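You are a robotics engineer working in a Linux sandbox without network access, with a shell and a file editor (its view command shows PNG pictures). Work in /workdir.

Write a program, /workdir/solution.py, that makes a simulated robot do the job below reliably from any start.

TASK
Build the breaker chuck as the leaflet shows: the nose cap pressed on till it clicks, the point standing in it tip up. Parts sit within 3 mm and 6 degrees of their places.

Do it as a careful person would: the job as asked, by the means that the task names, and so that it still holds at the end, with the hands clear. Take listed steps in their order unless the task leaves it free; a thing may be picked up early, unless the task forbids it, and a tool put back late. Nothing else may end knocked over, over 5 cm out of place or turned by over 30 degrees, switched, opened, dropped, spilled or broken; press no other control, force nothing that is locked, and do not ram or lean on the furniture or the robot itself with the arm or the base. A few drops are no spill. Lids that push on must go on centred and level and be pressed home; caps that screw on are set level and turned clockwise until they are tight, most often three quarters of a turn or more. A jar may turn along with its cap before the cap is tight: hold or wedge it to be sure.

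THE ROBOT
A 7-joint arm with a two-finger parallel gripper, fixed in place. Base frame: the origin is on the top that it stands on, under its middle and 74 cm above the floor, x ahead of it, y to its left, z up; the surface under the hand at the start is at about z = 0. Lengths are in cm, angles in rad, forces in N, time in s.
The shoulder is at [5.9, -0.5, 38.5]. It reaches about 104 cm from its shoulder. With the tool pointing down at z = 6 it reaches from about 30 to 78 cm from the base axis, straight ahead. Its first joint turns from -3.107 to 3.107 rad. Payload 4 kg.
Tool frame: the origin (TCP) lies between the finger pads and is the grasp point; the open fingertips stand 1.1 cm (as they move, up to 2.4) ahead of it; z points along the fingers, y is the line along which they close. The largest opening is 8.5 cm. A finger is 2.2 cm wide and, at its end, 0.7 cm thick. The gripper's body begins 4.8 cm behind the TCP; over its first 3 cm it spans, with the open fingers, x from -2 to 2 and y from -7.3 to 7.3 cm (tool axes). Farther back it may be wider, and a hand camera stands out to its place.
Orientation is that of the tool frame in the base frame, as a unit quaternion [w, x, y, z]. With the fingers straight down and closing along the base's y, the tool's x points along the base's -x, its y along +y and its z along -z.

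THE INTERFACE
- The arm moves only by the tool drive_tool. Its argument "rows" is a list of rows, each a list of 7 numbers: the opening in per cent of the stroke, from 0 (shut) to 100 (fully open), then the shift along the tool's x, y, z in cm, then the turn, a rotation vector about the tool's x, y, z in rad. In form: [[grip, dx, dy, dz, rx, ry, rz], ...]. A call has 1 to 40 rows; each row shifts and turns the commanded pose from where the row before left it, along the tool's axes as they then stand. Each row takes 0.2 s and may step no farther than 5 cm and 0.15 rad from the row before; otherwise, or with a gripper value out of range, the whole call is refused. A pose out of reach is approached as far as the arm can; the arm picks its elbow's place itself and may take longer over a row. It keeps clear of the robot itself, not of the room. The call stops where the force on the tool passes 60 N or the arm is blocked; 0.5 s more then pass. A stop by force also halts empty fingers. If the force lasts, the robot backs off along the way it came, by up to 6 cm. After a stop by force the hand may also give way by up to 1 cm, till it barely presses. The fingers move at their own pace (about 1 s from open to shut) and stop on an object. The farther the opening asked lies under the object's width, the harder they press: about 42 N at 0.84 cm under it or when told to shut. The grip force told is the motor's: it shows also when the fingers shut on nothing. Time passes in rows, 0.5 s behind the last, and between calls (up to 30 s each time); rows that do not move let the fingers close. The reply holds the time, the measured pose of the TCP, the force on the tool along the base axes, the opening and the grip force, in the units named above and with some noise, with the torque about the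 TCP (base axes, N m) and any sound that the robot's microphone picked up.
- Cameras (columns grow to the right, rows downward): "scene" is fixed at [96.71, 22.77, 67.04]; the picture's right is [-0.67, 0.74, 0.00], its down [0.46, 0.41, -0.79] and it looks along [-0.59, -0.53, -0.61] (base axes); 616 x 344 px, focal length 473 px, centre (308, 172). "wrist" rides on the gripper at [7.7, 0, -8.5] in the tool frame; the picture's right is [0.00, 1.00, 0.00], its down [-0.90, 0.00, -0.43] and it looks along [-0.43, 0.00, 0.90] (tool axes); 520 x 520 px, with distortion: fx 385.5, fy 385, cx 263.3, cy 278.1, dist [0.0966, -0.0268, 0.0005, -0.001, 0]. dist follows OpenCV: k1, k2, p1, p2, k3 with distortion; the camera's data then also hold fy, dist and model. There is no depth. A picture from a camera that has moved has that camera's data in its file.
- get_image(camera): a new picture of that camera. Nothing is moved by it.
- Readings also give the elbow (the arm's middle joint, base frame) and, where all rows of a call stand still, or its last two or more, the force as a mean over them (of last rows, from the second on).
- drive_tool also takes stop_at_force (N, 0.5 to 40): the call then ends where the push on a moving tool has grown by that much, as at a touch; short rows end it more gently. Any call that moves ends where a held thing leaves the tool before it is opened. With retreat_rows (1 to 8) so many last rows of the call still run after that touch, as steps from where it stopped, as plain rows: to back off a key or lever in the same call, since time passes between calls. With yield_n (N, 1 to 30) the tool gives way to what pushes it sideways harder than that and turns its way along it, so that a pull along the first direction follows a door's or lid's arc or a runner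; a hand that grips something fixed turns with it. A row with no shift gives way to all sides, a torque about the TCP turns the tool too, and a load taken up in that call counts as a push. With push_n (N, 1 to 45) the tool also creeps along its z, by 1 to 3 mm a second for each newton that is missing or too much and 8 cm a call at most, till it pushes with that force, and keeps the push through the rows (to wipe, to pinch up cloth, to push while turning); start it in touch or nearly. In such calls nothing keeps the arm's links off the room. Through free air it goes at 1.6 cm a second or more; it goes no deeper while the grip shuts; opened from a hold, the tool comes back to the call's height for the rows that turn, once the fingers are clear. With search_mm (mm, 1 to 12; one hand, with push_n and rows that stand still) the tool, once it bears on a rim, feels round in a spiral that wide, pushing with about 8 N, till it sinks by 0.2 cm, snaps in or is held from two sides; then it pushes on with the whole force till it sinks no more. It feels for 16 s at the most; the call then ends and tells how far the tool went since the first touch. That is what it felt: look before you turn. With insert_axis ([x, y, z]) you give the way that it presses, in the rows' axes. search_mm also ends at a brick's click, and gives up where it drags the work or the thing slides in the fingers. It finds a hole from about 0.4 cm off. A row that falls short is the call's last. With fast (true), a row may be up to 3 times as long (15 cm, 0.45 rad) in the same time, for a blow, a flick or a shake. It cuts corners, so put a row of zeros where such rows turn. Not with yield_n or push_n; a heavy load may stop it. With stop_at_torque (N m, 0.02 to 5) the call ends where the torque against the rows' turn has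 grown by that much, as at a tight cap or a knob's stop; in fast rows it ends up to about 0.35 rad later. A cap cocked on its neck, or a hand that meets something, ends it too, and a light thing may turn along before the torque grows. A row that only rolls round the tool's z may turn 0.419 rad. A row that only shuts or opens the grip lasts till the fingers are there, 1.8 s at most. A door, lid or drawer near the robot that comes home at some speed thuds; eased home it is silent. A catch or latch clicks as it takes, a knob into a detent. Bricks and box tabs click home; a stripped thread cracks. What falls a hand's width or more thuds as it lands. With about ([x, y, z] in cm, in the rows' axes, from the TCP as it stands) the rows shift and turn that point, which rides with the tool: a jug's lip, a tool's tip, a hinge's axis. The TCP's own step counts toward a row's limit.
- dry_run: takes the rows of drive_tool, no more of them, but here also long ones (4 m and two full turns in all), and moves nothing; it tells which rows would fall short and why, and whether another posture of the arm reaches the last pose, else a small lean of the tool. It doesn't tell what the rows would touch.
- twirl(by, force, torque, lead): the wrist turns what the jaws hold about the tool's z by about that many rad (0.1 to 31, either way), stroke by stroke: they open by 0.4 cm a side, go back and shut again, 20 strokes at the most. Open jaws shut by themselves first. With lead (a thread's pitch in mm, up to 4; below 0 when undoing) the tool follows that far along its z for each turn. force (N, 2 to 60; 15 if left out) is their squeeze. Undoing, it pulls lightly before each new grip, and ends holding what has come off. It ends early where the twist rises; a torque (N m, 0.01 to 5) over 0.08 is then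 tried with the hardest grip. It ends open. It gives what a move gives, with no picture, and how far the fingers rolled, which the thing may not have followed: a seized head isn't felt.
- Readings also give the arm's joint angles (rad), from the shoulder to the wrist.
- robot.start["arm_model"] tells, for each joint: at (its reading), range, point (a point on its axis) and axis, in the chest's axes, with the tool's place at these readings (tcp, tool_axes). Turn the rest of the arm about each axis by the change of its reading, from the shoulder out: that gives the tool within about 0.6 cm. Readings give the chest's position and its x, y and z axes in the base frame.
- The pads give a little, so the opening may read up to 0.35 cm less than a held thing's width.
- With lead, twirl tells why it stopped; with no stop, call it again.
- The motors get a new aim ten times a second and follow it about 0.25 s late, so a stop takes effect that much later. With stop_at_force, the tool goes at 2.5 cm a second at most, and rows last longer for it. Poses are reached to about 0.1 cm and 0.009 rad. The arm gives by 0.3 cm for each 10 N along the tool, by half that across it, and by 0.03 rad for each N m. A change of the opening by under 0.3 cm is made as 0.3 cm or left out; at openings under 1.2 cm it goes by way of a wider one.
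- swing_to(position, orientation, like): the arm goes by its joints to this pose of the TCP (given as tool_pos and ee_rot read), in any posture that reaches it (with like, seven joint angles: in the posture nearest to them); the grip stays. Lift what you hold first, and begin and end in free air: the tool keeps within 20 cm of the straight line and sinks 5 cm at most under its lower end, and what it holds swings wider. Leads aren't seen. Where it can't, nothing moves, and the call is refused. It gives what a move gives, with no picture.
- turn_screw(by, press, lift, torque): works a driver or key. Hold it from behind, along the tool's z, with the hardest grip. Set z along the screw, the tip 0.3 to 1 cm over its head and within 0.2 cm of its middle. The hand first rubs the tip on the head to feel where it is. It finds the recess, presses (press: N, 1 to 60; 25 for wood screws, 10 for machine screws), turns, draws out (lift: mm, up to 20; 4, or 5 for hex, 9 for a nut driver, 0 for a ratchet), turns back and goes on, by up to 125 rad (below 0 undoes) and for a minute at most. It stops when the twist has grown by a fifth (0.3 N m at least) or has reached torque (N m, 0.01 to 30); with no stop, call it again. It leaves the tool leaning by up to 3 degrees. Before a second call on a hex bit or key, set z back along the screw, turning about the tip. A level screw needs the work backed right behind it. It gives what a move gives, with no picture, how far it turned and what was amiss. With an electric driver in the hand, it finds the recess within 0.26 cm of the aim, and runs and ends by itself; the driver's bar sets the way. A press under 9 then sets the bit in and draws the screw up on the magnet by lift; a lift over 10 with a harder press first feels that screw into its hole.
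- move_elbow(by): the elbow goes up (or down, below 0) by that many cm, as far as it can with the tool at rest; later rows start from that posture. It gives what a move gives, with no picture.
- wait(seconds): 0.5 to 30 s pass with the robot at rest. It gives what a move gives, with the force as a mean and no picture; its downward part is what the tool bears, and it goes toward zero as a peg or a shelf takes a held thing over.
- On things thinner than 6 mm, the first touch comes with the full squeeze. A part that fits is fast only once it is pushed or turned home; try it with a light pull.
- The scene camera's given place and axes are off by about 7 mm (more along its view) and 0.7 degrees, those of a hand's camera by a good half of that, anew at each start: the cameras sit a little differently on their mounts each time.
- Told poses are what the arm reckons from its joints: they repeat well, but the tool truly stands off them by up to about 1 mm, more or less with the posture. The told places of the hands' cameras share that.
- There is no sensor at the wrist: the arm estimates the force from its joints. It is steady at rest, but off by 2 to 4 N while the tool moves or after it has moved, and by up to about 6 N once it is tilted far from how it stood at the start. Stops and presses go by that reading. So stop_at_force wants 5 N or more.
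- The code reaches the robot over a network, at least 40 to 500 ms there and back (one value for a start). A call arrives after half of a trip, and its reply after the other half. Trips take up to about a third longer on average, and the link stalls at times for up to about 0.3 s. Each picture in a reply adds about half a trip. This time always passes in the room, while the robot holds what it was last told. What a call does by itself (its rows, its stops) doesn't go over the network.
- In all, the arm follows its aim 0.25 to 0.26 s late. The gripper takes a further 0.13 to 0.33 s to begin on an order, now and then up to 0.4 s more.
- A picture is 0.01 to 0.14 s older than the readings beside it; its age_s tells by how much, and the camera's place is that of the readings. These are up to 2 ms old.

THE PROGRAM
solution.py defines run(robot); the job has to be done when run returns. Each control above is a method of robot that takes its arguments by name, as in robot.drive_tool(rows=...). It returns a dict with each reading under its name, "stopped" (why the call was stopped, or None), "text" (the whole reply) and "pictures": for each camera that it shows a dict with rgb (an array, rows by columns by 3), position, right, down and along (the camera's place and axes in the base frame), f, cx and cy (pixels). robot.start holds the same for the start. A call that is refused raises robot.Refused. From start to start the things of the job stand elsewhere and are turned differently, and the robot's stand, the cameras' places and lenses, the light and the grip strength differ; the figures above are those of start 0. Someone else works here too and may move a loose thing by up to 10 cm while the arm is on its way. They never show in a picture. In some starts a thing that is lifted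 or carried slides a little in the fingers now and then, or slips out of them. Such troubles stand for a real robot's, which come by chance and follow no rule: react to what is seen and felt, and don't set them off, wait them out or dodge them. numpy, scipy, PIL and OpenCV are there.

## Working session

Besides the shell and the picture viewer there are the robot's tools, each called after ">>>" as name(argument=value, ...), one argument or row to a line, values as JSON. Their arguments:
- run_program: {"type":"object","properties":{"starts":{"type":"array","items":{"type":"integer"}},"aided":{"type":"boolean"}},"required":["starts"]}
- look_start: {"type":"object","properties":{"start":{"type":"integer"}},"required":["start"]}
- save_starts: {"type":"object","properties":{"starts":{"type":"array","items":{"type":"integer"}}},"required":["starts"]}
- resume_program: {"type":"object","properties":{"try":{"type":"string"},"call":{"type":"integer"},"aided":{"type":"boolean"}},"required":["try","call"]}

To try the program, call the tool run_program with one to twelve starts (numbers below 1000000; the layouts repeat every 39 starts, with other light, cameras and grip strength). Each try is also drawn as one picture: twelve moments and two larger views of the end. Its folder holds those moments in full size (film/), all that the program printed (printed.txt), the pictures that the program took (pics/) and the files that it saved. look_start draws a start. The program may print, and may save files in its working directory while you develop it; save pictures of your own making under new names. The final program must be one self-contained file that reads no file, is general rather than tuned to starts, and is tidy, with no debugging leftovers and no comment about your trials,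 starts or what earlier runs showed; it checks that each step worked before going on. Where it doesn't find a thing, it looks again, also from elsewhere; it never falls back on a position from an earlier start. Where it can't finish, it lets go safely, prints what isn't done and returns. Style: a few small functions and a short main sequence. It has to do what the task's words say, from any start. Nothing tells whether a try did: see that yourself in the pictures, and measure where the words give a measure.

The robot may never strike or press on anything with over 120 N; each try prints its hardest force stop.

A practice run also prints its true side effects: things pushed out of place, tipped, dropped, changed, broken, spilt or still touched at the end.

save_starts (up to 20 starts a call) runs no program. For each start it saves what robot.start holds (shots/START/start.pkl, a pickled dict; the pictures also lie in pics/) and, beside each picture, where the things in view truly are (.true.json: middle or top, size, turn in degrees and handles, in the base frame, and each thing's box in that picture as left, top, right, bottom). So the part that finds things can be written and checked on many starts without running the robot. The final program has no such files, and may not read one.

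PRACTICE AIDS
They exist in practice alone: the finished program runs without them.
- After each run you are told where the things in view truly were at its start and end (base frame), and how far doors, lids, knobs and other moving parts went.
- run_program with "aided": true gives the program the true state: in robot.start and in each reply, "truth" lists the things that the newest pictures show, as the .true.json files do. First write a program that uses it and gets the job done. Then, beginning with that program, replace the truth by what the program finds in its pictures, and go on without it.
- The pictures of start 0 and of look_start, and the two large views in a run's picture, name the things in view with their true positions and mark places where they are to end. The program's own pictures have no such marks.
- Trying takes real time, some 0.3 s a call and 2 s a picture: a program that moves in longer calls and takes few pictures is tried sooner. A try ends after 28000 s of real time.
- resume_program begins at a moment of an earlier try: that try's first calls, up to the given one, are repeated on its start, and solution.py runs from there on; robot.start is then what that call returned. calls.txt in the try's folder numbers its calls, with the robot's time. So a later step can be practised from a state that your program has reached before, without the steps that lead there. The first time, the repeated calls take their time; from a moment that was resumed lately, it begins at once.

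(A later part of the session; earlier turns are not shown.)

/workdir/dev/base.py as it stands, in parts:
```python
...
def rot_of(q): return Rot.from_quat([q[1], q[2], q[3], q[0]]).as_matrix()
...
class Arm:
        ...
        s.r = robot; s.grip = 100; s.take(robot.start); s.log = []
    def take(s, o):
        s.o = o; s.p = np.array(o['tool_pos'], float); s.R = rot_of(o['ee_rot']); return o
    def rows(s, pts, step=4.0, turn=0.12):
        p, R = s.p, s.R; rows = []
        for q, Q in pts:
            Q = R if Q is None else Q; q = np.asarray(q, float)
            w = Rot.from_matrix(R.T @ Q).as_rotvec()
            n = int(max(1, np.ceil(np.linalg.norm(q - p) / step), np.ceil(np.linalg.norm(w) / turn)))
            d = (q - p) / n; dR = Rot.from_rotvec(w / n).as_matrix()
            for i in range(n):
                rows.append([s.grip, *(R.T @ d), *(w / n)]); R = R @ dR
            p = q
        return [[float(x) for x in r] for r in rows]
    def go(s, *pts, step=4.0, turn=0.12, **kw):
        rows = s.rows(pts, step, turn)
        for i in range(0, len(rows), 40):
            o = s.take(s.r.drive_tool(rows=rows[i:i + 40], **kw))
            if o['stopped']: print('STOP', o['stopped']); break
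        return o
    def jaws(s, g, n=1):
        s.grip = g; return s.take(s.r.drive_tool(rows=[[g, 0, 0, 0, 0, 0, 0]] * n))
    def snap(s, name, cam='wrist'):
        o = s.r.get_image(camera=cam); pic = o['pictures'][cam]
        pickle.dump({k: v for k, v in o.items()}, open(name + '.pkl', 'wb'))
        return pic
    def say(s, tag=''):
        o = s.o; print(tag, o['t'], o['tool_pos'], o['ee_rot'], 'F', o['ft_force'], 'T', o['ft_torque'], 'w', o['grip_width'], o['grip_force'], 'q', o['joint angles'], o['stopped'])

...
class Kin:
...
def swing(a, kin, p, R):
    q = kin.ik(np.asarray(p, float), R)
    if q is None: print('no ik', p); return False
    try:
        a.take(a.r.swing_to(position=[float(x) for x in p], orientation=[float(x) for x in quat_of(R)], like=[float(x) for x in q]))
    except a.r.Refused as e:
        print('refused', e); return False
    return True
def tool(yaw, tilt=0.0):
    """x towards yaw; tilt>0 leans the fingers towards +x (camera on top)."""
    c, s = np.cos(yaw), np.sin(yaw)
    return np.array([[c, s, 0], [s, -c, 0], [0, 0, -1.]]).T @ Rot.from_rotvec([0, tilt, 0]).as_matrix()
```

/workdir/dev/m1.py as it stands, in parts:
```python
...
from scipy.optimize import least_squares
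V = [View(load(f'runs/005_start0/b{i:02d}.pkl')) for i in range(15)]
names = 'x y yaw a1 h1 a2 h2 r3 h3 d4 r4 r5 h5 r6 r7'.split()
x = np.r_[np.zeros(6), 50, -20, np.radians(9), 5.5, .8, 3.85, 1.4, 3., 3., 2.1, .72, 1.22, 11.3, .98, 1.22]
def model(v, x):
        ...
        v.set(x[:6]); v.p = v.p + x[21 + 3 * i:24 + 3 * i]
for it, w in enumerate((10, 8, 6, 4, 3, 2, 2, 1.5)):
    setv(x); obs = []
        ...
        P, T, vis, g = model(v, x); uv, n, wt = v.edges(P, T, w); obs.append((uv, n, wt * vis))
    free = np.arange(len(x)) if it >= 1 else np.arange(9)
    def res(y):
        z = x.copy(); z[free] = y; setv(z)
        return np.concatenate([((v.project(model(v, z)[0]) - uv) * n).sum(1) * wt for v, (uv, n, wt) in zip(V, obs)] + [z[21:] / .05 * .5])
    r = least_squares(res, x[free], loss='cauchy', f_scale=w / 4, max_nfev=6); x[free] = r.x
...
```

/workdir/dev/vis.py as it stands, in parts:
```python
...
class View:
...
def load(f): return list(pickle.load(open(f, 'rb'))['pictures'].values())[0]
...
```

View /workdir/view/a.png

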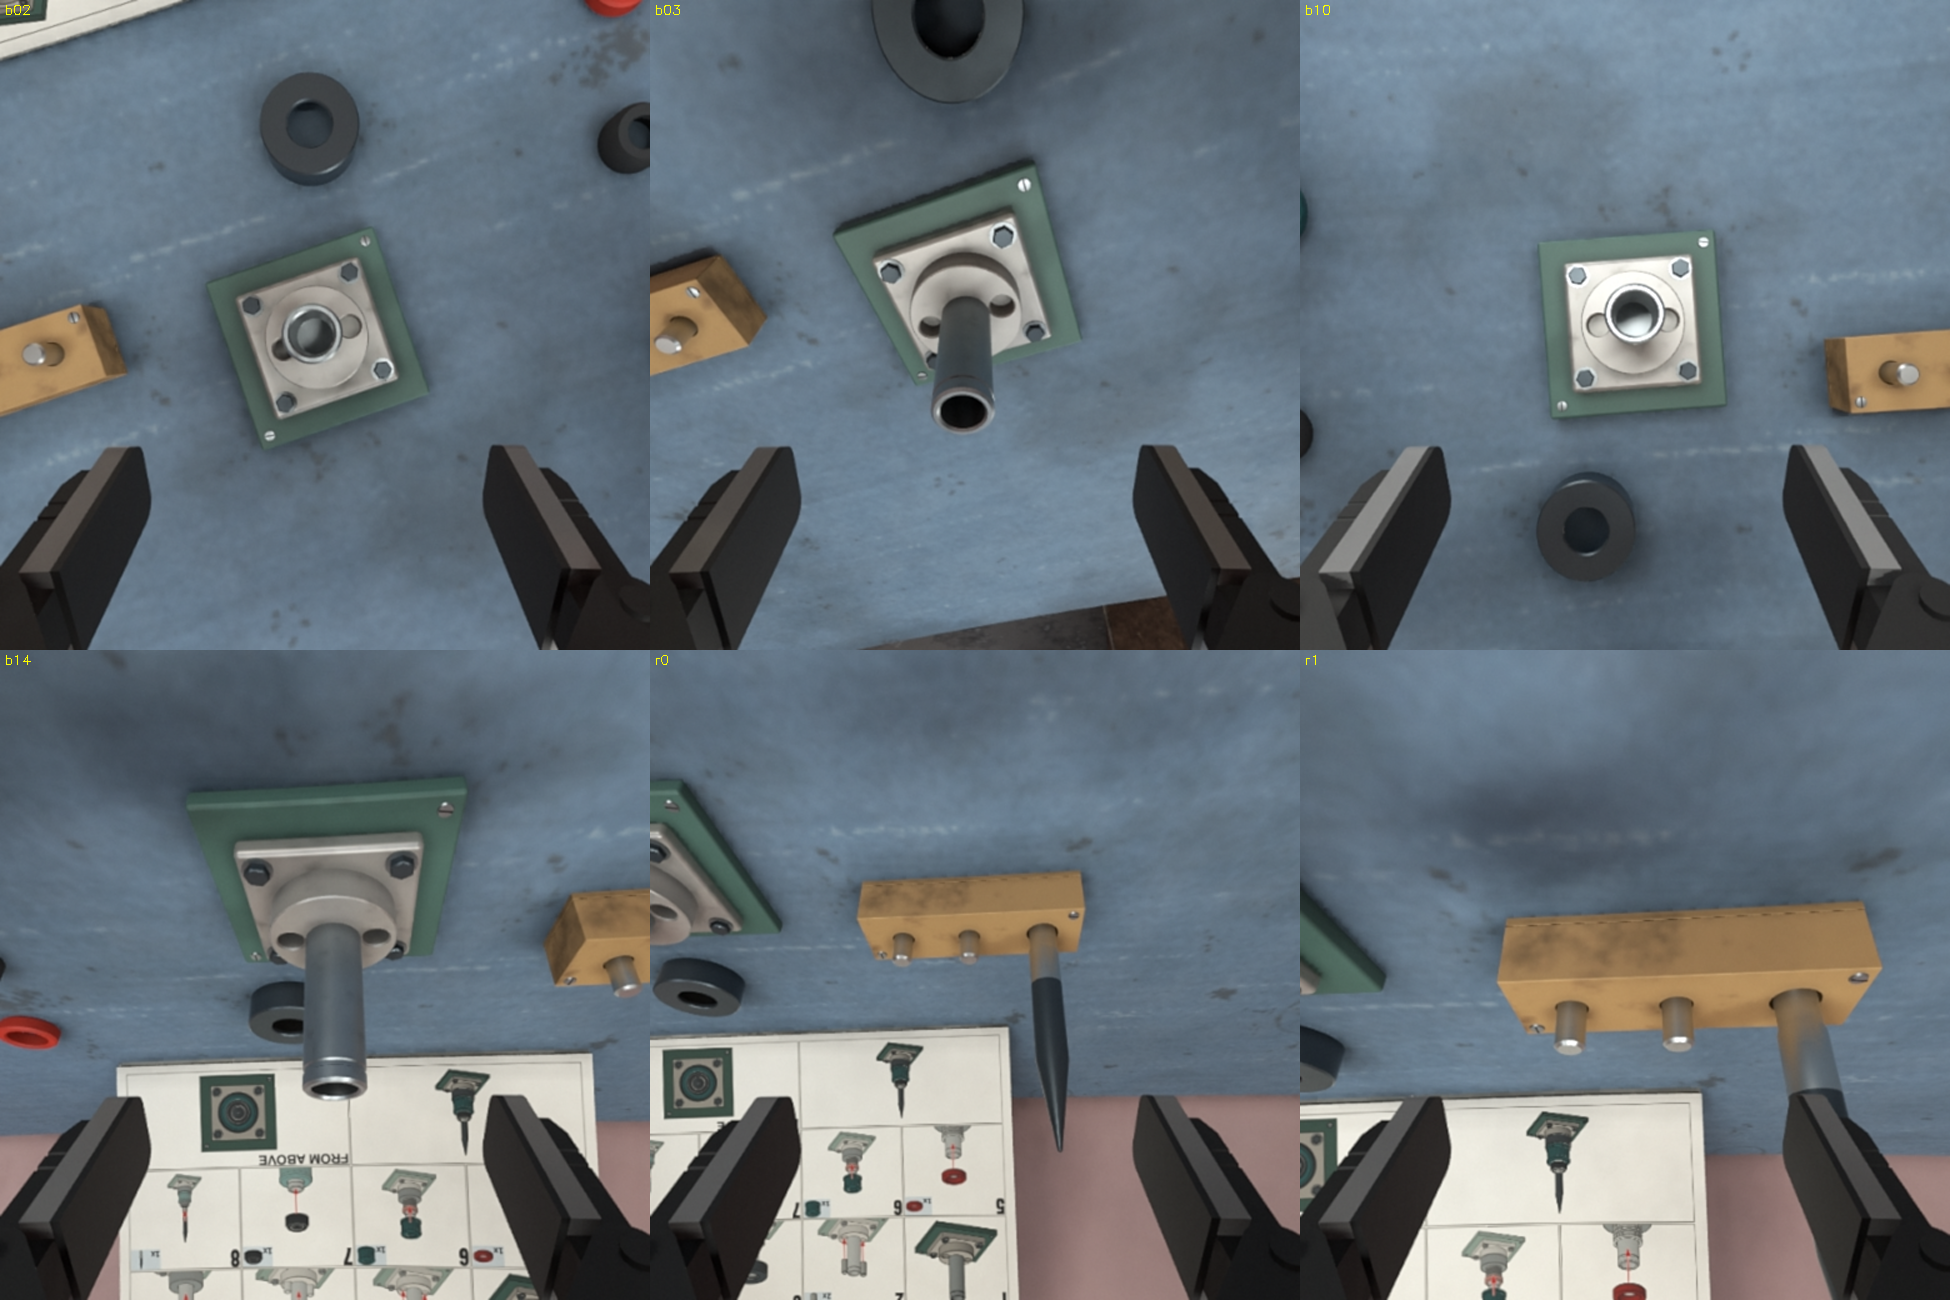

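```bash
cd /workdir; time python dev/m1.py
```

```text
10 3.269 [ 0.128 -0.068 -0.626] [ 0.02 -0.13  0.44] {'x': 50.21, 'y': -19.854, 'yaw': 0.148, 'a1': 5.5, 'h1': 0.8, 'a2': 3.85, 'h2': 1.4, 'r3': 3.0, 'h3': 3.0, 'd4': 2.1, 'r4': 0.72, 'r5': 1.22, 'h5': 11.3, 'r6': 0.98, 'r7': 1.22}
8 1.644 [ 0.049 -0.311 -0.699] [-0.2   0.37 -0.06] {'x': 50.341, 'y': -19.713, 'yaw': 0.159, 'a1': 5.568, 'h1': 0.667, 'a2': 3.936, 'h2': 1.628, 'r3': 2.955, 'h3': 3.208, 'd4': 2.118, 'r4': 0.668, 'r5': 1.054, 'h5': 11.081, 'r6': 0.978, 'r7': 1.303}
6 0.905 [ 0.338 -0.368 -0.712] [0.08 0.06 0.59] {'x': 50.581, 'y': -19.584, 'yaw': 0.147, 'a1': 5.611, 'h1': 0.588, 'a2': 3.986, 'h2': 1.58, 'r3': 2.985, 'h3': 3.332, 'd4': 2.078, 'r4': 0.637, 'r5': 0.974, 'h5': 10.915, 'r6': 0.959, 'r7': 1.302}
4 0.549 [ 0.327 -0.294 -0.684] [0.3  0.12 0.22] {'x': 50.555, 'y': -19.552, 'yaw': 0.154, 'a1': 5.603, 'h1': 0.648, 'a2': 3.991, 'h2': 1.62, 'r3': 2.988, 'h3': 3.354, 'd4': 2.068, 'r4': 0.658, 'r5': 0.961, 'h5': 10.897, 'r6': 0.961, 'r7': 1.302}
3 0.502 [ 0.24  -0.373  2.739] [0.26 0.09 0.26] {'x': 50.412, 'y': -19.59, 'yaw': 0.154, 'a1': 4.797, 'h1': 1.599, 'a2': 3.418, 'h2': 2.398, 'r3': 2.562, 'h3': 3.879, 'd4': 1.768, 'r4': 0.567, 'r5': 0.821, 'h5': 10.309, 'r6': 0.821, 'r7': 1.114}
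2 0.436 [ 0.282 -0.357  1.52 ] [0.23 0.08 0.28] {'x': 50.446, 'y': -19.576, 'yaw': 0.154, 'a1': 5.076, 'h1': 1.317, 'a2': 3.619, 'h2': 2.163, 'r3': 2.714, 'h3': 3.734, 'd4': 1.865, 'r4': 0.59, 'r5': 0.866, 'h5': 10.539, 'r6': 0.865, 'r7': 1.18}
2 0.431 [ 0.303 -0.374  1.879] [0.22 0.02 0.35] {'x': 50.436, 'y': -19.587, 'yaw': 0.152, 'a1': 4.994, 'h1': 1.405, 'a2': 3.563, 'h2': 2.229, 'r3': 2.669, 'h3': 3.769, 'd4': 1.833, 'r4': 0.582, 'r5': 0.85, 'h5': 10.458, 'r6': 0.85, 'r7': 1.16}
1.5 0.387 [ 0.311 -0.395  2.125] [0.19 0.01 0.35] {'x': 50.421, 'y': -19.593, 'yaw': 0.152, 'a1': 4.941, 'h1': 1.474, 'a2': 3.523, 'h2': 2.282, 'r3': 2.643, 'h3': 3.804, 'd4': 1.813, 'r4': 0.573, 'r5': 0.835, 'h5': 10.401, 'r6': 0.835, 'r7': 1.147}
[[ 0.64   0.037 -0.003]
 [-0.005 -0.012  0.075]
 [ 0.953  0.067 -0.098]
 [ 0.158  0.617 -0.528]
 [ 0.004 -0.047 -0.066]
 [ 0.007 -0.025 -0.291]
 [ 0.002  0.005  0.01 ]
 [-0.063  0.015 -0.316]
 [ 0.028 -0.007  0.022]
 [-0.067 -0.012  0.009]
 [ 0.014  0.022  0.081]
 [-0.047 -0.052 -0.033]
 [-0.002 -0.01   0.004]
 [ 0.02   0.008  0.015]
 [-0.091  0.014 -0.037]]
real	0m33.749s
user	0m36.445s
sys	0m0.466s
```

```bash
cd /workdir; python - <<'E'
s=open('dev/m1.py').read()
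s=s.replace("for i in range(15)]","for i in range(15)]+[View(pickle.load(open('shots/0/start.pkl','rb'))['pictures']['wrist']), View(load('runs/005_start0/p_locking0.pkl')), View(load('runs/005_start0/p_coil0.pkl'))]")
s=s.replace("np.zeros(6), 50, -20, np.radians(9), 5.5, .8, 3.85, 1.4, 3., 3., 2.1, .72, 1.22, 11.3, .98, 1.22]",".3,-.35,-.6,.004,.001,.005, 50.5, -19.57, .153, 5.6, .6, 4, 1.6, 3., 3.35, 2.08, .7, 1.28, 10.9, .97, 1.3]")
s=s.replace("(10, 8, 6, 4, 3, 2, 2, 1.5)","(6, 4, 3, 2, 2, 1.5)").replace("if it >= 1","if it >= 2").replace("[z[21:] / .05 * .5]","[z[21:] / .05 * .2] * 8")
open('dev/m1.py','w').write(s)
E
time python dev/m1.py
```

```text
6 0.925 [ 0.389 -0.421 -0.776] [ 0.01 -0.1   0.2 ] {'x': 50.523, 'y': -19.526, 'yaw': 0.154, 'a1': 5.6, 'h1': 0.6, 'a2': 4.0, 'h2': 1.6, 'r3': 3.0, 'h3': 3.35, 'd4': 2.08, 'r4': 0.7, 'r5': 1.28, 'h5': 10.9, 'r6': 0.97, 'r7': 1.3}
4 0.774 [ 0.387 -0.384 -0.746] [ 0.08 -0.1   0.2 ] {'x': 50.525, 'y': -19.523, 'yaw': 0.155, 'a1': 5.6, 'h1': 0.6, 'a2': 4.0, 'h2': 1.6, 'r3': 3.0, 'h3': 3.35, 'd4': 2.08, 'r4': 0.7, 'r5': 1.28, 'h5': 10.9, 'r6': 0.97, 'r7': 1.3}
3 0.457 [ 0.321 -0.341 -0.67 ] [0.18 0.07 0.25] {'x': 50.524, 'y': -19.519, 'yaw': 0.154, 'a1': 5.579, 'h1': 0.676, 'a2': 3.948, 'h2': 1.708, 'r3': 2.975, 'h3': 3.38, 'd4': 2.06, 'r4': 0.666, 'r5': 1.235, 'h5': 10.885, 'r6': 0.971, 'r7': 1.303}
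2 0.341 [ 0.313 -0.325 -0.314] [0.21 0.09 0.22] {'x': 50.516, 'y': -19.534, 'yaw': 0.155, 'a1': 5.49, 'h1': 0.783, 'a2': 3.871, 'h2': 1.904, 'r3': 2.927, 'h3': 3.444, 'd4': 2.028, 'r4': 0.665, 'r5': 1.207, 'h5': 10.879, 'r6': 0.952, 'r7': 1.281}
2 0.332 [ 0.304 -0.323 -0.329] [0.21 0.11 0.18] {'x': 50.515, 'y': -19.536, 'yaw': 0.156, 'a1': 5.494, 'h1': 0.773, 'a2': 3.863, 'h2': 1.931, 'r3': 2.929, 'h3': 3.434, 'd4': 2.03, 'r4': 0.666, 'r5': 1.205, 'h5': 10.879, 'r6': 0.957, 'r7': 1.282}
1.5 0.306 [ 0.298 -0.319 -0.355] [0.21 0.13 0.1 ] {'x': 50.514, 'y': -19.538, 'yaw': 0.158, 'a1': 5.497, 'h1': 0.748, 'a2': 3.861, 'h2': 1.923, 'r3': 2.929, 'h3': 3.423, 'd4': 2.03, 'r4': 0.671, 'r5': 1.205, 'h5': 10.891, 'r6': 0.967, 'r7': 1.282}
[[-0.021  0.     0.035]
 [ 0.046 -0.006 -0.057]
 [-0.031 -0.004 -0.017]
 [ 0.005 -0.021 -0.047]
 [-0.009  0.019 -0.054]
 [ 0.049 -0.038  0.039]
 [-0.041  0.05   0.021]
 [-0.029  0.016 -0.026]
 [ 0.006  0.001  0.044]
 [ 0.003 -0.008  0.008]
 [ 0.01  -0.003  0.076]
 [-0.    -0.019 -0.006]
 [ 0.026  0.001  0.086]
 [ 0.039  0.025  0.042]
 [-0.032 -0.03  -0.149]
 [-0.011 -0.019  0.009]
 [ 0.003  0.011 -0.023]
 [-0.002  0.031 -0.04 ]]
real	0m27.317s
user	0m30.052s
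sys	0m0.338s
```

View /workdir/view/a.png

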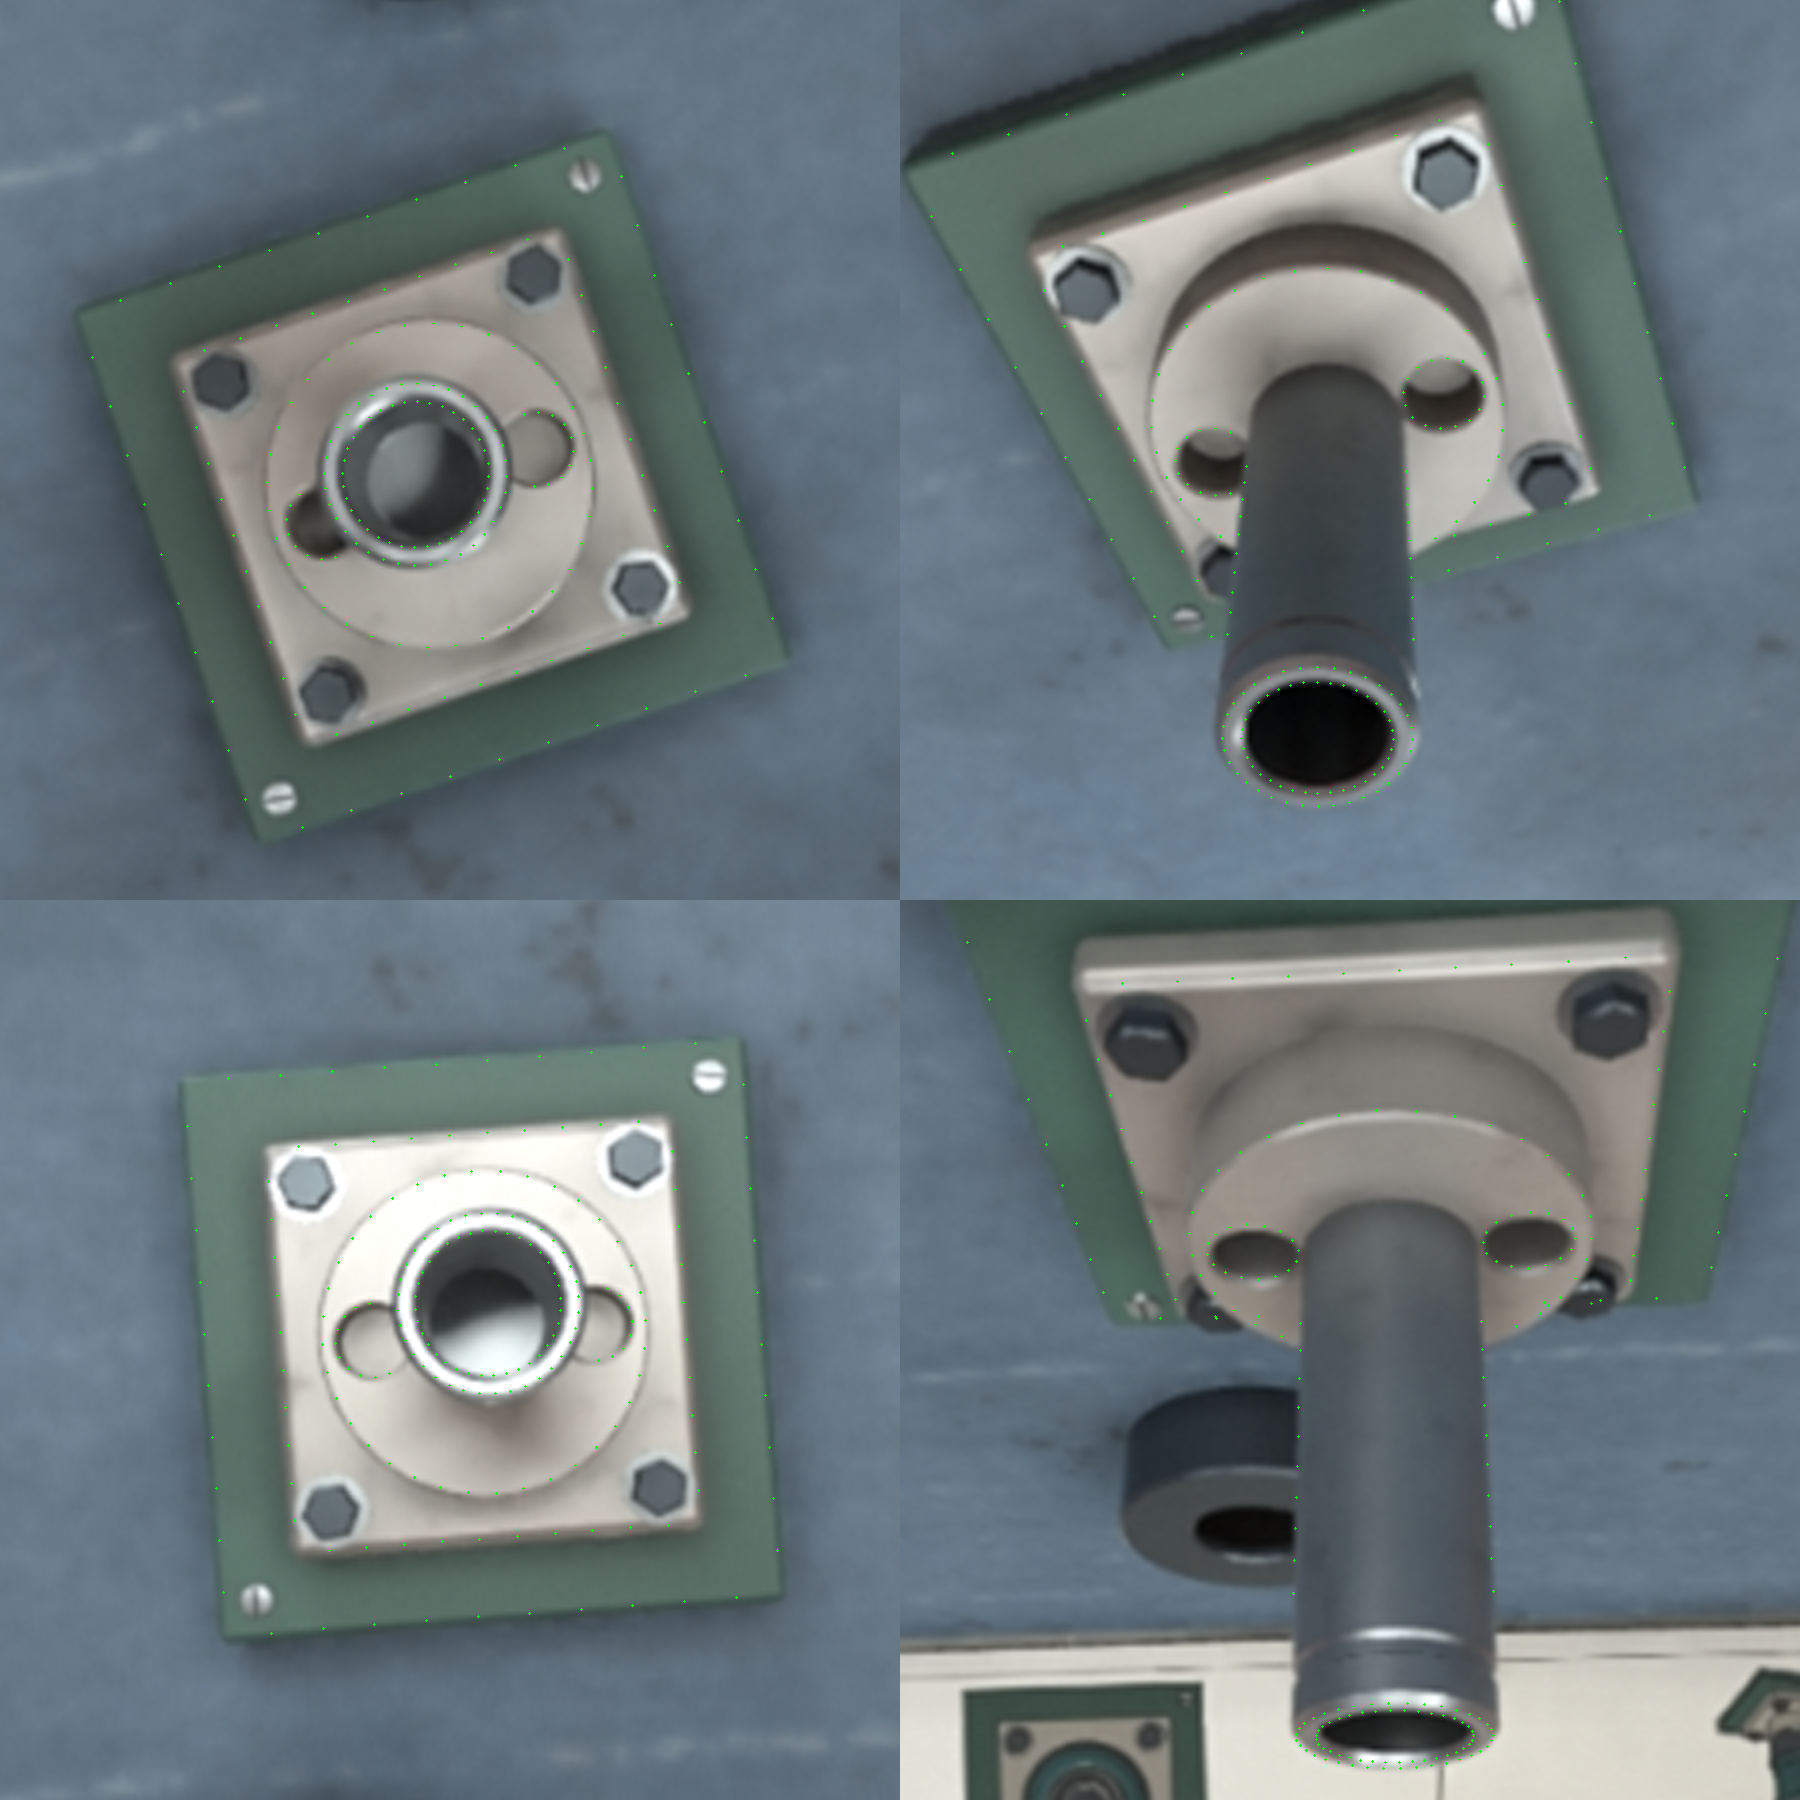

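```bash
cd /workdir; cat > dev/e3.py <<'E'
def run(robot):
    a = Arm(robot); kin = Kin(robot.start)
    swing(a, kin, [50, -5, 25], tool(0)); a.say('sw')
    def d(rows, tag, **kw):
        p0, R0 = a.p, a.R; a.take(robot.drive_tool(rows=rows, **kw))
        print(tag, a.o['t'], (R0.T @ (a.p - p0)).round(2), (Rot.from_matrix(R0.T @ a.R).as_rotvec() * 1000).round(0), a.o['ft_force'], a.o['stopped'])
    for i in range(3): d([[100, 0, 0, 0, 0, 0, 0]], 'zero')
    for i in range(6): d([[100, 0.05, 0, 0, 0, 0, 0]], 'x.05')
    for i in range(6): d([[100, -0.05, 0, 0, 0, 0, 0]], 'x-.05')
    for i in range(5): d([[100, 0, 0.05, 0, 0, 0, 0]], 'y.05')
    for i in range(5): d([[100, 0, -0.05, 0, 0, 0, 0]], 'y-.05')
    for i in range(5): d([[100, 0, 0, 0.5, 0, 0, 0]], 'z.5')
    for i in range(2): d([[100, 0, 0, 0, 0, 0, 0]], 'zero')
    for i in range(3): d([[100, 0, 0, 0.25, 0, 0, 0]] * 4, 'z1 force', stop_at_force=6)
    for i in range(3): d([[100, 0, 0, 0, 0, .005, 0]], 'ry5')
    for i in range(3): d([[100, 0, 0, 0, 0, -.005, 0]], 'ry-5')
    for i in range(2):
        d([[100, 4, 0, 0, 0, 0, 0]] * 3, 'x12'); d([[100, 0, 0, 0, 0, 0, 0]], 'zero'); d([[100, -4, 0, 0, 0, 0, 0]] * 3, 'x-12'); d([[100, 0, 0, 0, 0, 0, 0]], 'zero')
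    for g in (70, 50, 30, 20, 10, 0):
        a.jaws(g); print(g, a.o['t'], a.o['grip_width'], a.o['grip_force']); a.snap(f'g{g}')
    print(robot.dry_run(rows=[[100, 40, 0, 0, 0, 0, 0]]))
E
cat dev/base.py dev/e3.py > solution.py
```

```text
(no output)
```

>>> run_program(
  starts=[0],
)

```text
start 0: the program ran to its end; ended at 62 s after 63 calls; force stops 0; side effects: none; picture: runs/006_start0/film.png
truly, at the start (base frame, cm): locking roller middle [69.7, -20.6, 3.4], turned -171.0 degrees; locking roller middle [65.5, -21.3, 3.4], turned -171.0 degrees; locking ring middle [48.7, -32.3, 1.1], turned -19.0 degrees; coil spring middle [18.8, -28.6, 1.2], turned -153.0 degrees; buffer ring middle [28.8, -37.9, 0.6], turned -36.0 degrees; grip sleeve middle [27.1, -14.5, 2.0], turned -75.0 degrees; short breaker point middle [74.2, -19.9, 8.4], turned -171.0 degrees; rubber nose cap middle [29.3, -28.2, 0.9], turned -6.0 degrees; chuck leaflet middle [55.5, -51.1, 13.3], turned -171.0 degrees
truly, at the end (base frame, cm): locking roller middle [69.7, -20.6, 3.4], turned -171.0 degrees; locking roller middle [65.5, -21.3, 3.4], turned -171.0 degrees; locking ring middle [48.7, -32.3, 1.1], turned -19.0 degrees; coil spring middle [18.8, -28.6, 1.2], turned -153.0 degrees; buffer ring middle [28.8, -37.9, 0.6], turned -36.0 degrees; grip sleeve middle [27.1, -14.5, 2.0], turned -75.0 degrees; short breaker point middle [74.2, -19.9, 8.4], turned -171.0 degrees; rubber nose cap middle [29.3, -28.2, 0.9], turned -6.0 degrees
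e
y.05 23.4 [-0.01 -0.01  0.01] [ 0.  0. -2.] [0.9, 1.0, 0.2] None
y.05 24.2 [ 0.01  0.   -0.01] [0. 0. 0.] [0.9, 0.9, 0.2] None
y.05 25.1 [-0.01  0.15 -0.04] [0. 0. 0.] [0.7, -0.6, 0.2] None
y-.05 25.9 [ 0.   -0.01 -0.  ] [0. 0. 0.] [0.8, -0.5, 0.2] None
y-.05 26.8 [ 0.   -0.14  0.01] [0. 0. 0.] [0.5, -0.1, -0.1] None
y-.05 27.6 [-0.    0.01 -0.01] [0. 0. 0.] [0.6, 0.0, -0.2] None
y-.05 28.5 [-0.01 -0.    0.01] [0. 0. 0.] [0.6, -0.2, -0.1] None
y-.05 29.3 [ 0.01 -0.14 -0.  ] [0. 0. 0.] [-0.3, 0.1, -0.1] None
z.5 30.1 [ 0.03 -0.    0.59] [0. 0. 0.] [0.9, 0.0, 0.5] None
z.5 31.0 [-0.13 -0.02  0.46] [0. 0. 0.] [0.2, -0.6, 1.5] None
z.5 31.8 [0.1  0.02 0.43] [0. 0. 0.] [0.5, -0.5, 1.2] None
z.5 32.6 [0.02 0.02 0.6 ] [0. 0. 0.] [0.5, 1.2, 1.2] None
z.5 33.5 [-0.07 -0.02  0.46] [0. 0. 0.] [0.1, 0.1, 0.5] None
zero 34.3 [0.02 0.   0.01] [0. 0. 0.] [0.2, 0.0, 0.3] None
zero 35.1 [ 0.    0.   -0.01] [0. 0. 0.] [0.1, 0.1, 0.1] None
z1 force 36.8 [0.03 0.01 1.03] [0. 0. 0.] [1.0, 1.0, -0.1] None
z1 force 38.2 [-0.01 -0.    0.97] [0. 0. 0.] [1.0, 0.9, 1.2] None
z1 force 39.7 [-0.02 -0.    0.97] [0. 0. 0.] [-0.8, 0.4, -0.2] None
ry5 40.5 [ 0.01 -0.01 -0.03] [0. 0. 0.] [-0.6, 0.4, 0.0] None
ry5 41.4 [-0.    0.01  0.02] [6. 6. 2.] [-1.0, 0.7, 0.2] None
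ry5 42.2 [-0.02 -0.01 -0.01] [-6.  6. -2.] [1.1, 0.3, -0.6] None
ry-5 43.1 [ 0.01  0.01 -0.01] [0. 0. 0.] [1.1, 0.3, -0.7] None
ry-5 43.9 [ 0.01 -0.01 -0.01] [  0. -12.  -0.] [0.3, 1.0, 0.9] None
ry-5 44.7 [-0.   -0.    0.02] [0. 0. 0.] [0.3, 1.1, 0.8] None
x12 46.0 [12.05  0.03  0.06] [ 0. -4. -0.] [0.4, 1.3, 1.2] None
zero 46.8 [-0.06 -0.   -0.01] [-0.  4.  0.] [0.1, 1.2, 1.4] None
x-12 48.1 [-11.96  -0.03  -0.07] [-0.  4.  0.] [0.7, 1.0, 1.9] None
zero 48.9 [-0.01 -0.01  0.03] [ 0. -4. -0.] [0.3, 0.7, 0.9] None
x12 50.1 [11.99  0.07  0.03] [ 0. -4. -0.] [1.2, 0.5, 0.5] None
zero 51.0 [-0.05 -0.    0.05] [-0.  4.  0.] [-0.6, 0.3, 1.8] None
x-12 52.2 [-11.99  -0.1   -0.1 ] [-0.  4.  0.] [0.6, 0.5, 1.2] None
zero 53.0 [0.04 0.04 0.02] [ 0. -4. -0.] [1.6, 1.5, 0.9] None
70 54.3 5.91 0.1
50 56.1 4.23 0.0
30 57.6 2.53 0.1
20 59.0 1.73 0.1
10 60.5 0.85 0.0
0 61.9 0.0 33.4
{'stopped': None, 'text': 'would fall short: row 1 (row 1: joint 4 at its end (1 is at the shoulder); short by 11.5 cm and 0.0 rad; no clear posture reaches the last pose from here)', 'would fall short': 'row 1 (row 1: joint 4 at its end (1 is at the shoulder); short by 11.5 cm and 0.0 rad; no clear posture reaches the last pose from here)', 'pictures': {}}
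```

```bash
cd /workdir; head -c 2500 $(ls -d runs/* | tail -1)/printed.txt
```

```text
sw 8.0 [50.04, -4.95, 24.96] [0.001, 1.0, 0.001, 0.001] F [0.5, 0.4, 0.4] T [-0.07, 0.11, 0.11] w 8.51 0.1 q [-0.129, 0.489, -0.021, 1.759, 0.016, 0.89, 0.103] None
zero 8.8 [-0.    0.01  0.  ] [0. 0. 0.] [0.8, 0.3, 0.2] None
zero 9.7 [ 0.    0.   -0.01] [0. 0. 0.] [0.8, 0.3, 0.5] None
zero 10.6 [0. 0. 0.] [0. 0. 0.] [0.6, 0.3, 0.2] None
x.05 11.4 [0. 0. 0.] [0. 0. 0.] [0.7, 0.3, 0.1] None
x.05 12.3 [ 0.05  0.09 -0.01] [0. 0. 0.] [0.6, -0.2, 0.8] None
x.05 13.1 [ 0.07 -0.08  0.01] [0. 0. 0.] [0.6, 0.2, 0.7] None
x.05 14.1 [-0.    0.01  0.  ] [0. 0. 0.] [0.5, 0.1, 0.6] None
x.05 14.9 [0.09 0.06 0.02] [0. 0. 0.] [0.3, 0.0, 0.7] None
x.05 15.8 [ 0.06 -0.07  0.02] [0. 0. 0.] [0.4, 1.0, -0.1] None
x-.05 16.6 [-0.    0.01  0.  ] [0. 0. 0.] [0.3, 0.9, -0.1] None
x-.05 17.5 [-0.09  0.09 -0.02] [0. 0. 0.] [-0.3, 0.4, 0.1] None
x-.05 18.3 [-0.08 -0.1  -0.  ] [0. 0. 0.] [0.5, 0.7, 0.9] None
x-.05 19.2 [-0.    0.01  0.01] [0. 0. 0.] [0.5, 0.8, 0.8] None
x-.05 20.0 [-0.11  0.02 -0.1 ] [-0.  2.  2.] [1.1, 0.2, 0.3] None
x-.05 20.9 [-0.02 -0.02  0.03] [ 0. -2. -2.] [1.1, 0.0, 0.0] None
y.05 21.7 [-0.06  0.07 -0.01] [0. 0. 0.] [1.5, 0.0, -0.7] None
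y.05 22.5 [0.07 0.08 0.02] [-0. -0.  2.] [0.9, 0.8, 0.2] None
y.05 23.4 [-0.01 -0.01  0.01] [ 0.  0. -2.] [0.9, 1.0, 0.2] None
y.05 24.2 [ 0.01  0.   -0.01] [0. 0. 0.] [0.9, 0.9, 0.2] None
y.05 25.1 [-0.01  0.15 -0.04] [0. 0. 0.] [0.7, -0.6, 0.2] None
y-.05 25.9 [ 0.   -0.01 -0.  ] [0. 0. 0.] [0.8, -0.5, 0.2] None
y-.05 26.8 [ 0.   -0.14  0.01] [0. 0. 0.] [0.5, -0.1, -0.1] None
y-.05 27.6 [-0.    0.01 -0.01] [0. 0. 0.] [0.6, 0.0, -0.2] None
y-.05 28.5 [-0.01 -0.    0.01] [0. 0. 0.] [0.6, -0.2, -0.1] None
y-.05 29.3 [ 0.01 -0.14 -0.  ] [0. 0. 0.] [-0.3, 0.1, -0.1] None
z.5 30.1 [ 0.03 -0.    0.59] [0. 0. 0.] [0.9, 0.0, 0.5] None
z.5 31.0 [-0.13 -0.02  0.46] [0. 0. 0.] [0.2, -0.6, 1.5] None
z.5 31.8 [0.1  0.02 0.43] [0. 0. 0.] [0.5, -0.5, 1.2] None
z.5 32.6 [0.02 0.02 0.6 ] [0. 0. 0.] [0.5, 1.2, 1.2] None
z.5 33.5 [-0.07 -0.02  0.46] [0. 0. 0.] [0.1, 0.1, 0.5] None
zero 34.3 [0.02 0.   0.01] [0. 0. 0.] [0.2, 0.0, 0.3] None
zero 35.1 [ 0.    0.   -0.01] [0. 0. 0.] [0.1, 0.1, 0.1] None
z1 force 36.8 [0.03 0.01 1.03] [0. 0. 0.] [1.0, 1.0, -0.1] None
z1 force 38.2 [-0.01 -0.    0.97] [0. 0. 0.] [1.0, 0.9, 1.2] None
z1 force 39.7 [-0.02 -0.    0.97] [0. 0. 0.] [-0.8, 0.4, -0.2] None
ry5 40.5 [ 0.01 -0.01 -0.03] [0. 0. 0.] [-0.6, 0.4, 0.0] None
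ry5 41.4 [-0.    0.01  0.02] [6. 6. 2.] [-1.0, 0.7, 0.2] None
ry5 42.2 [-0.02 -0.01 -0.01] [
```

```bash
cd /workdir; python - <<'E'
s=open('dev/base.py').read()
s=s.replace("""s.o = o; s.p = np.array(o['tool_pos'], float); s.R = rot_of(o['ee_rot']); return o""","""s.o = o; s.p = np.array(o['tool_pos'], float); s.R = rot_of(o['ee_rot'])
        if aim is None or o['stopped'] or np.linalg.norm(aim[0] - s.p) > .4: s.ap, s.aR, s.n = s.p, s.R, 1
        else:
            s.n += 1; s.ap = aim[0] + (s.p - aim[0]) / s.n; s.aR = aim[1] @ Rot.from_rotvec(Rot.from_matrix(aim[1].T @ s.R).as_rotvec() / s.n).as_matrix()
        return o""").replace("def take(s, o):","def take(s, o, aim=None):")
s=s.replace("p, R = s.p, s.R; rows = []","p, R = s.ap, s.aR; rows = []; s.poses = []").replace("R = R @ dR","R = R @ dR; s.poses.append((p + d * (i + 1), R))")
s=s.replace("s.take(s.r.drive_tool(rows=rows[i:i + 40], **kw))","s.take(s.r.drive_tool(rows=rows[i:i + 40], **kw), s.poses[i:i + 40][-1])")
s=s.replace("0, 0, 0, 0, 0, 0]] * n))","0, 0, 0, 0, 0, 0]] * n), (s.ap, s.aR))")
s=s.replace("like=[float(x) for x in q]))","like=[float(x) for x in q]), (np.asarray(p, float), R)); a.n = 8")
s=s.replace("o = s.o; print(tag, o['t'], o['tool_pos'], o['ee_rot'], 'F', o['ft_force'], 'T', o['ft_torque'], 'w', o['grip_width'], o['grip_force'], 'q', o['joint angles'], o['stopped'])",
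"o = s.o; print(tag, o['t'], o['tool_pos'], 'F', o['ft_force'], 'w', o['grip_width'], o['grip_force'], o['stopped'], {k: v for k, v in o.items() if k not in s.r.start and 'joints allow' not in k})")
open('dev/base.py','w').write(s)
E
cat > dev/e4.py <<'E'
Z = np.array([0, 0, 1.])
def tip(w): return np.sqrt(5.75 ** 2 - (w / 2 - .55) ** 2) - 3.3
def pct(w): return min(100, w / 8.5 * 100)
def truth(a, name):
    for t in a.r.get_image(camera='scene')['truth']:
        if name in t['name']: print('   truth', t['name'], t['centre'], t['tilt'])
def run(robot):
    a = Arm(robot); kin = Kin(robot.start)
    T = robot.start['truth']; S = np.array([50.51, -19.53, 0]); u = np.radians(-171); U = np.array([np.cos(u), np.sin(u), 0])
    rollers = sorted([np.array(t['centre']) * [1, 1, 0] for t in T if 'roller' in t['name']], key=lambda c: -c @ U)
    for i, c in enumerate(rollers):
        def pose(c, yaw):
            R = tool(yaw, np.radians(-15)); X = np.array([np.cos(yaw), np.sin(yaw), 0])
            return c + .4 * X + 3.8 * Z - tip(1.2) * R[:, 2], R
        p, R = pose(c, u); a.jaws(pct(3.2))
        swing(a, kin, p + 17 * Z, R); a.go((p + 3 * Z, R)); a.say('above'); a.snap(f'r{i}_above')
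        a.go((p, R), step=.5, stop_at_force=8); a.say('at'); a.snap(f'r{i}_at')
        a.jaws(0); a.say('grip'); a.snap(f'r{i}_grip')
        a.go((p + 3 * Z, R), step=1); a.say('lift'); a.snap(f'r{i}_lift'); a.go((p + 14 * Z - 5 * R[:, 2], R)); a.snap(f'r{i}_high')
        yaw = u + np.pi * i; X = np.array([np.cos(yaw), np.sin(yaw), 0])
        p, R = pose(S + 2.03 * X, yaw)
        swing(a, kin, p + 15 * Z + X, R); a.go((p + 3 * Z + X, R)); a.snap(f'r{i}_pre'); a.go((p + 1.9 * Z, R), step=.5); a.say('hover'); a.snap(f'r{i}_hover')
        a.go((p - .1 * Z, R), step=.2, stop_at_force=7); a.say(f'in {p}'); a.snap(f'r{i}_in')
        a.jaws(pct(3)); a.go((a.ap + 3 * Z + X, R)); a.snap(f'r{i}_out'); a.go((a.ap + 12 * Z, R)); truth(a, 'roller')
    for name, w, h, seat, low, yaw in (('locking ring', 6, 2.1, 3.4, .9, 0), ('spring', 3.6, 2.4, 5.5, .7, -60), ('buffer', 4, 1.1, 7.9, .2, -60), ('sleeve', 5.4, 4, 5.5, 2, -20), ('cap', 3.8, 1.7, 9.5, .4, -50)):
        c = [np.array(t['centre']) * [1, 1, 0] for t in T if name in t['name']][0]; n = name.split()[-1]
        R = tool(np.radians(yaw)); p = c + (low + tip(w)) * Z; a.jaws(pct(w + 2.5))
        swing(a, kin, p + 20 * Z, R); a.go((p + 7 * Z, R)); a.snap(f'{n}_above')
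        a.go((p + 2 * Z, R)); a.go((p, R), step=.5, stop_at_force=8); a.say(n + ' at'); a.snap(f'{n}_at')
        for under in (.0, .2, .5, 1.):
            a.jaws(pct(w - under), 3); a.say(f'grip {under}')
        a.snap(f'{n}_grip')
        a.go((p + 3 * Z, R), step=1); a.go((p + 17 * Z, R)); a.say('lift'); a.snap(f'{n}_lift')
        R = tool(np.radians(-36)); p = S + (low + tip(w)) * Z
        swing(a, kin, p + 17 * Z, R); a.snap(f'{n}_pre'); a.go((p + 11.6 * Z, R)); a.say('hover'); a.snap(f'{n}_hover')
        a.go((p + (seat - .2) * Z, R), step=.3, stop_at_force=8); a.say(f'in {p + seat * Z}'); a.snap(f'{n}_in')
        if n == 'cap':
            a.go((a.ap - 1.5 * Z, R), step=.1, stop_at_force=25); a.say('press'); print(a.o['text']); a.snap('cap_press')
        a.jaws(pct(w + 1.5)); a.go((a.ap + 9 * Z, R)); a.snap(f'{n}_out'); a.go((a.ap + 8 * Z, R)); truth(a, name)
    c = [np.array(t['centre']) * [1, 1, 0] for t in T if 'point' in t['name']][0]
    R = tool(np.radians(-81)); p = c + 12.2 * Z; a.jaws(pct(4.5))
    swing(a, kin, p + 10 * Z, R); a.snap('point_above'); a.go((p, R), step=.5, stop_at_force=8); a.say('point at'); a.snap('point_at')
    a.jaws(0); a.say('grip'); a.go((p + 4 * Z, R), step=1); a.go((p + 14 * Z, R)); a.snap('point_lift')
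    p = S + 11.8 * Z; a.go((p + 14 * Z, R)); a.snap('point_pre'); a.go((p + 12 * Z, R)); a.say('hover'); a.snap('point_hover')
    a.go((p + 1 * Z, R), step=.3, stop_at_force=8); a.say('in'); a.snap('point_in')
    a.jaws(pct(4.5)); a.go((a.ap + 10 * Z, R)); a.snap('point_out'); truth(a, '')
E
cat dev/base.py dev/e4.py > solution.py
```

```text
(no output)
```

>>> run_program(
  starts=[0],
  aided=true,
)

```text
start 0: the program ran to its end; ended at 233 s after 199 calls; force stops 0; side effects: none; picture: runs/007_start0/film.png
truly, at the start (base frame, cm): locking roller middle [69.7, -20.6, 3.4], turned -171.0 degrees; locking roller middle [65.5, -21.3, 3.4], turned -171.0 degrees; locking ring middle [48.7, -32.3, 1.1], turned -19.0 degrees; coil spring middle [18.8, -28.6, 1.2], turned -153.0 degrees; buffer ring middle [28.8, -37.9, 0.6], turned -36.0 degrees; grip sleeve middle [27.1, -14.5, 2.0], turned -75.0 degrees; short breaker point middle [74.2, -19.9, 8.4], turned -171.0 degrees; rubber nose cap middle [29.3, -28.2, 0.9], turned -6.0 degrees; chuck leaflet middle [55.5, -51.1, 13.3], turned -171.0 degrees
truly, at the end (base frame, cm): locking ring middle [50.5, -19.6, 4.7], turned -55.0 degrees; buffer ring middle [50.5, -19.6, 8.7], turned -56.0 degrees; grip sleeve middle [50.5, -19.6, 7.7], turned -170.0 degrees; short breaker point middle [59.5, -11.8, 0.9], turned 39.0 degrees; rubber nose cap middle [28.9, -27.2, 0.9], turned 37.0 degrees; chuck leaflet middle [55.5, -51.1, 13.3], turned -171.0 degrees
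d in row 3: the force on the tool changed by as much as was asked; the commanded pose now lies on the row's line, as far along as the tool got {'stopped in row 3': "the force on the tool changed by as much as was asked; the commanded pose now lies on the row's line, as far along as the tool got"}
STOP stopped in row 15: the force on the tool changed by as much as was asked; the commanded pose now lies on the row's line, as far along as the tool got
press 203.4 [50.63, -19.49, 14.78] F [0.8, 0.9, 3.7] w 2.99 12.3 stopped in row 15: the force on the tool changed by as much as was asked; the commanded pose now lies on the row's line, as far along as the tool got {'stopped in row 15': "the force on the tool changed by as much as was asked; the commanded pose now lies on the row's line, as far along as the tool got"}
t: 203.4
tool_pos: [50.63, -19.49, 14.78]
ee_rot: [0.003, 0.95, -0.312, -0.002]
ft_force: [0.8, 0.9, 3.7]
ft_torque: [0.1, 0.16, -0.07]
grip_width: 2.99
grip_force: 12.3
joint angles: [-0.408, 0.738, 0.003, 1.693, 0.005, 0.714, -0.229]
elbow: [31.79, -11.69, 69.61]
joints allow a turn about the tool's z of: [3.665, -4.189]
chest position: [0.01, -0.0, 38.46]
chest axes: [[1.0, 0.0, 0.0001], [0.0, 1.0, 0.0], [-0.0001, 0.0, 1.0]]
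stopped in row 15: the force on the tool changed by as much as was asked; the commanded pose now lies on the row's line, as far along as the tool got
   truth rubber nose cap [50.6, -19.4, 13.3] 1
point at 217.7 [74.17, -19.94, 12.17] F [-1.3, 1.4, -0.2] w 4.53 0.1 None {}
grip 219.6 [74.19, -19.92, 12.21] F [-0.8, 1.4, 0.0] w 1.79 41.4 None {'mean force': [-0.96, 1.43, -0.14]}
hover 227.1 [50.64, -19.63, 24.19] F [-1.1, 0.6, 6.6] w 1.79 41.9 None {}
STOP stopped in row 4: the force on the tool changed by as much as was asked; the commanded pose now lies on the row's line, as far along as the tool got
in 228.8 [50.66, -19.69, 24.07] F [0.0, 0.8, 1.7] w 1.79 41.6 stopped in row 4: the force on the tool changed by as much as was asked; the commanded pose now lies on the row's line, as far along as the tool got {'stopped in row 4': "the force on the tool changed by as much as was asked; the commanded pose now lies on the row's line, as far along as the tool got"}
   truth locking ring [50.5, -19.6, 4.7] 0
   truth buffer ring [50.5, -19.6, 8.7] 0
   truth grip sleeve [50.5, -19.6, 7.7] 0
   truth short breaker point [59.5, -11.8, 0.9] 90
   truth rubber nose cap [28.9, -27.2, 0.9] 0
   truth chuck leaflet [55.5, -51.1, 13.3] 0
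```

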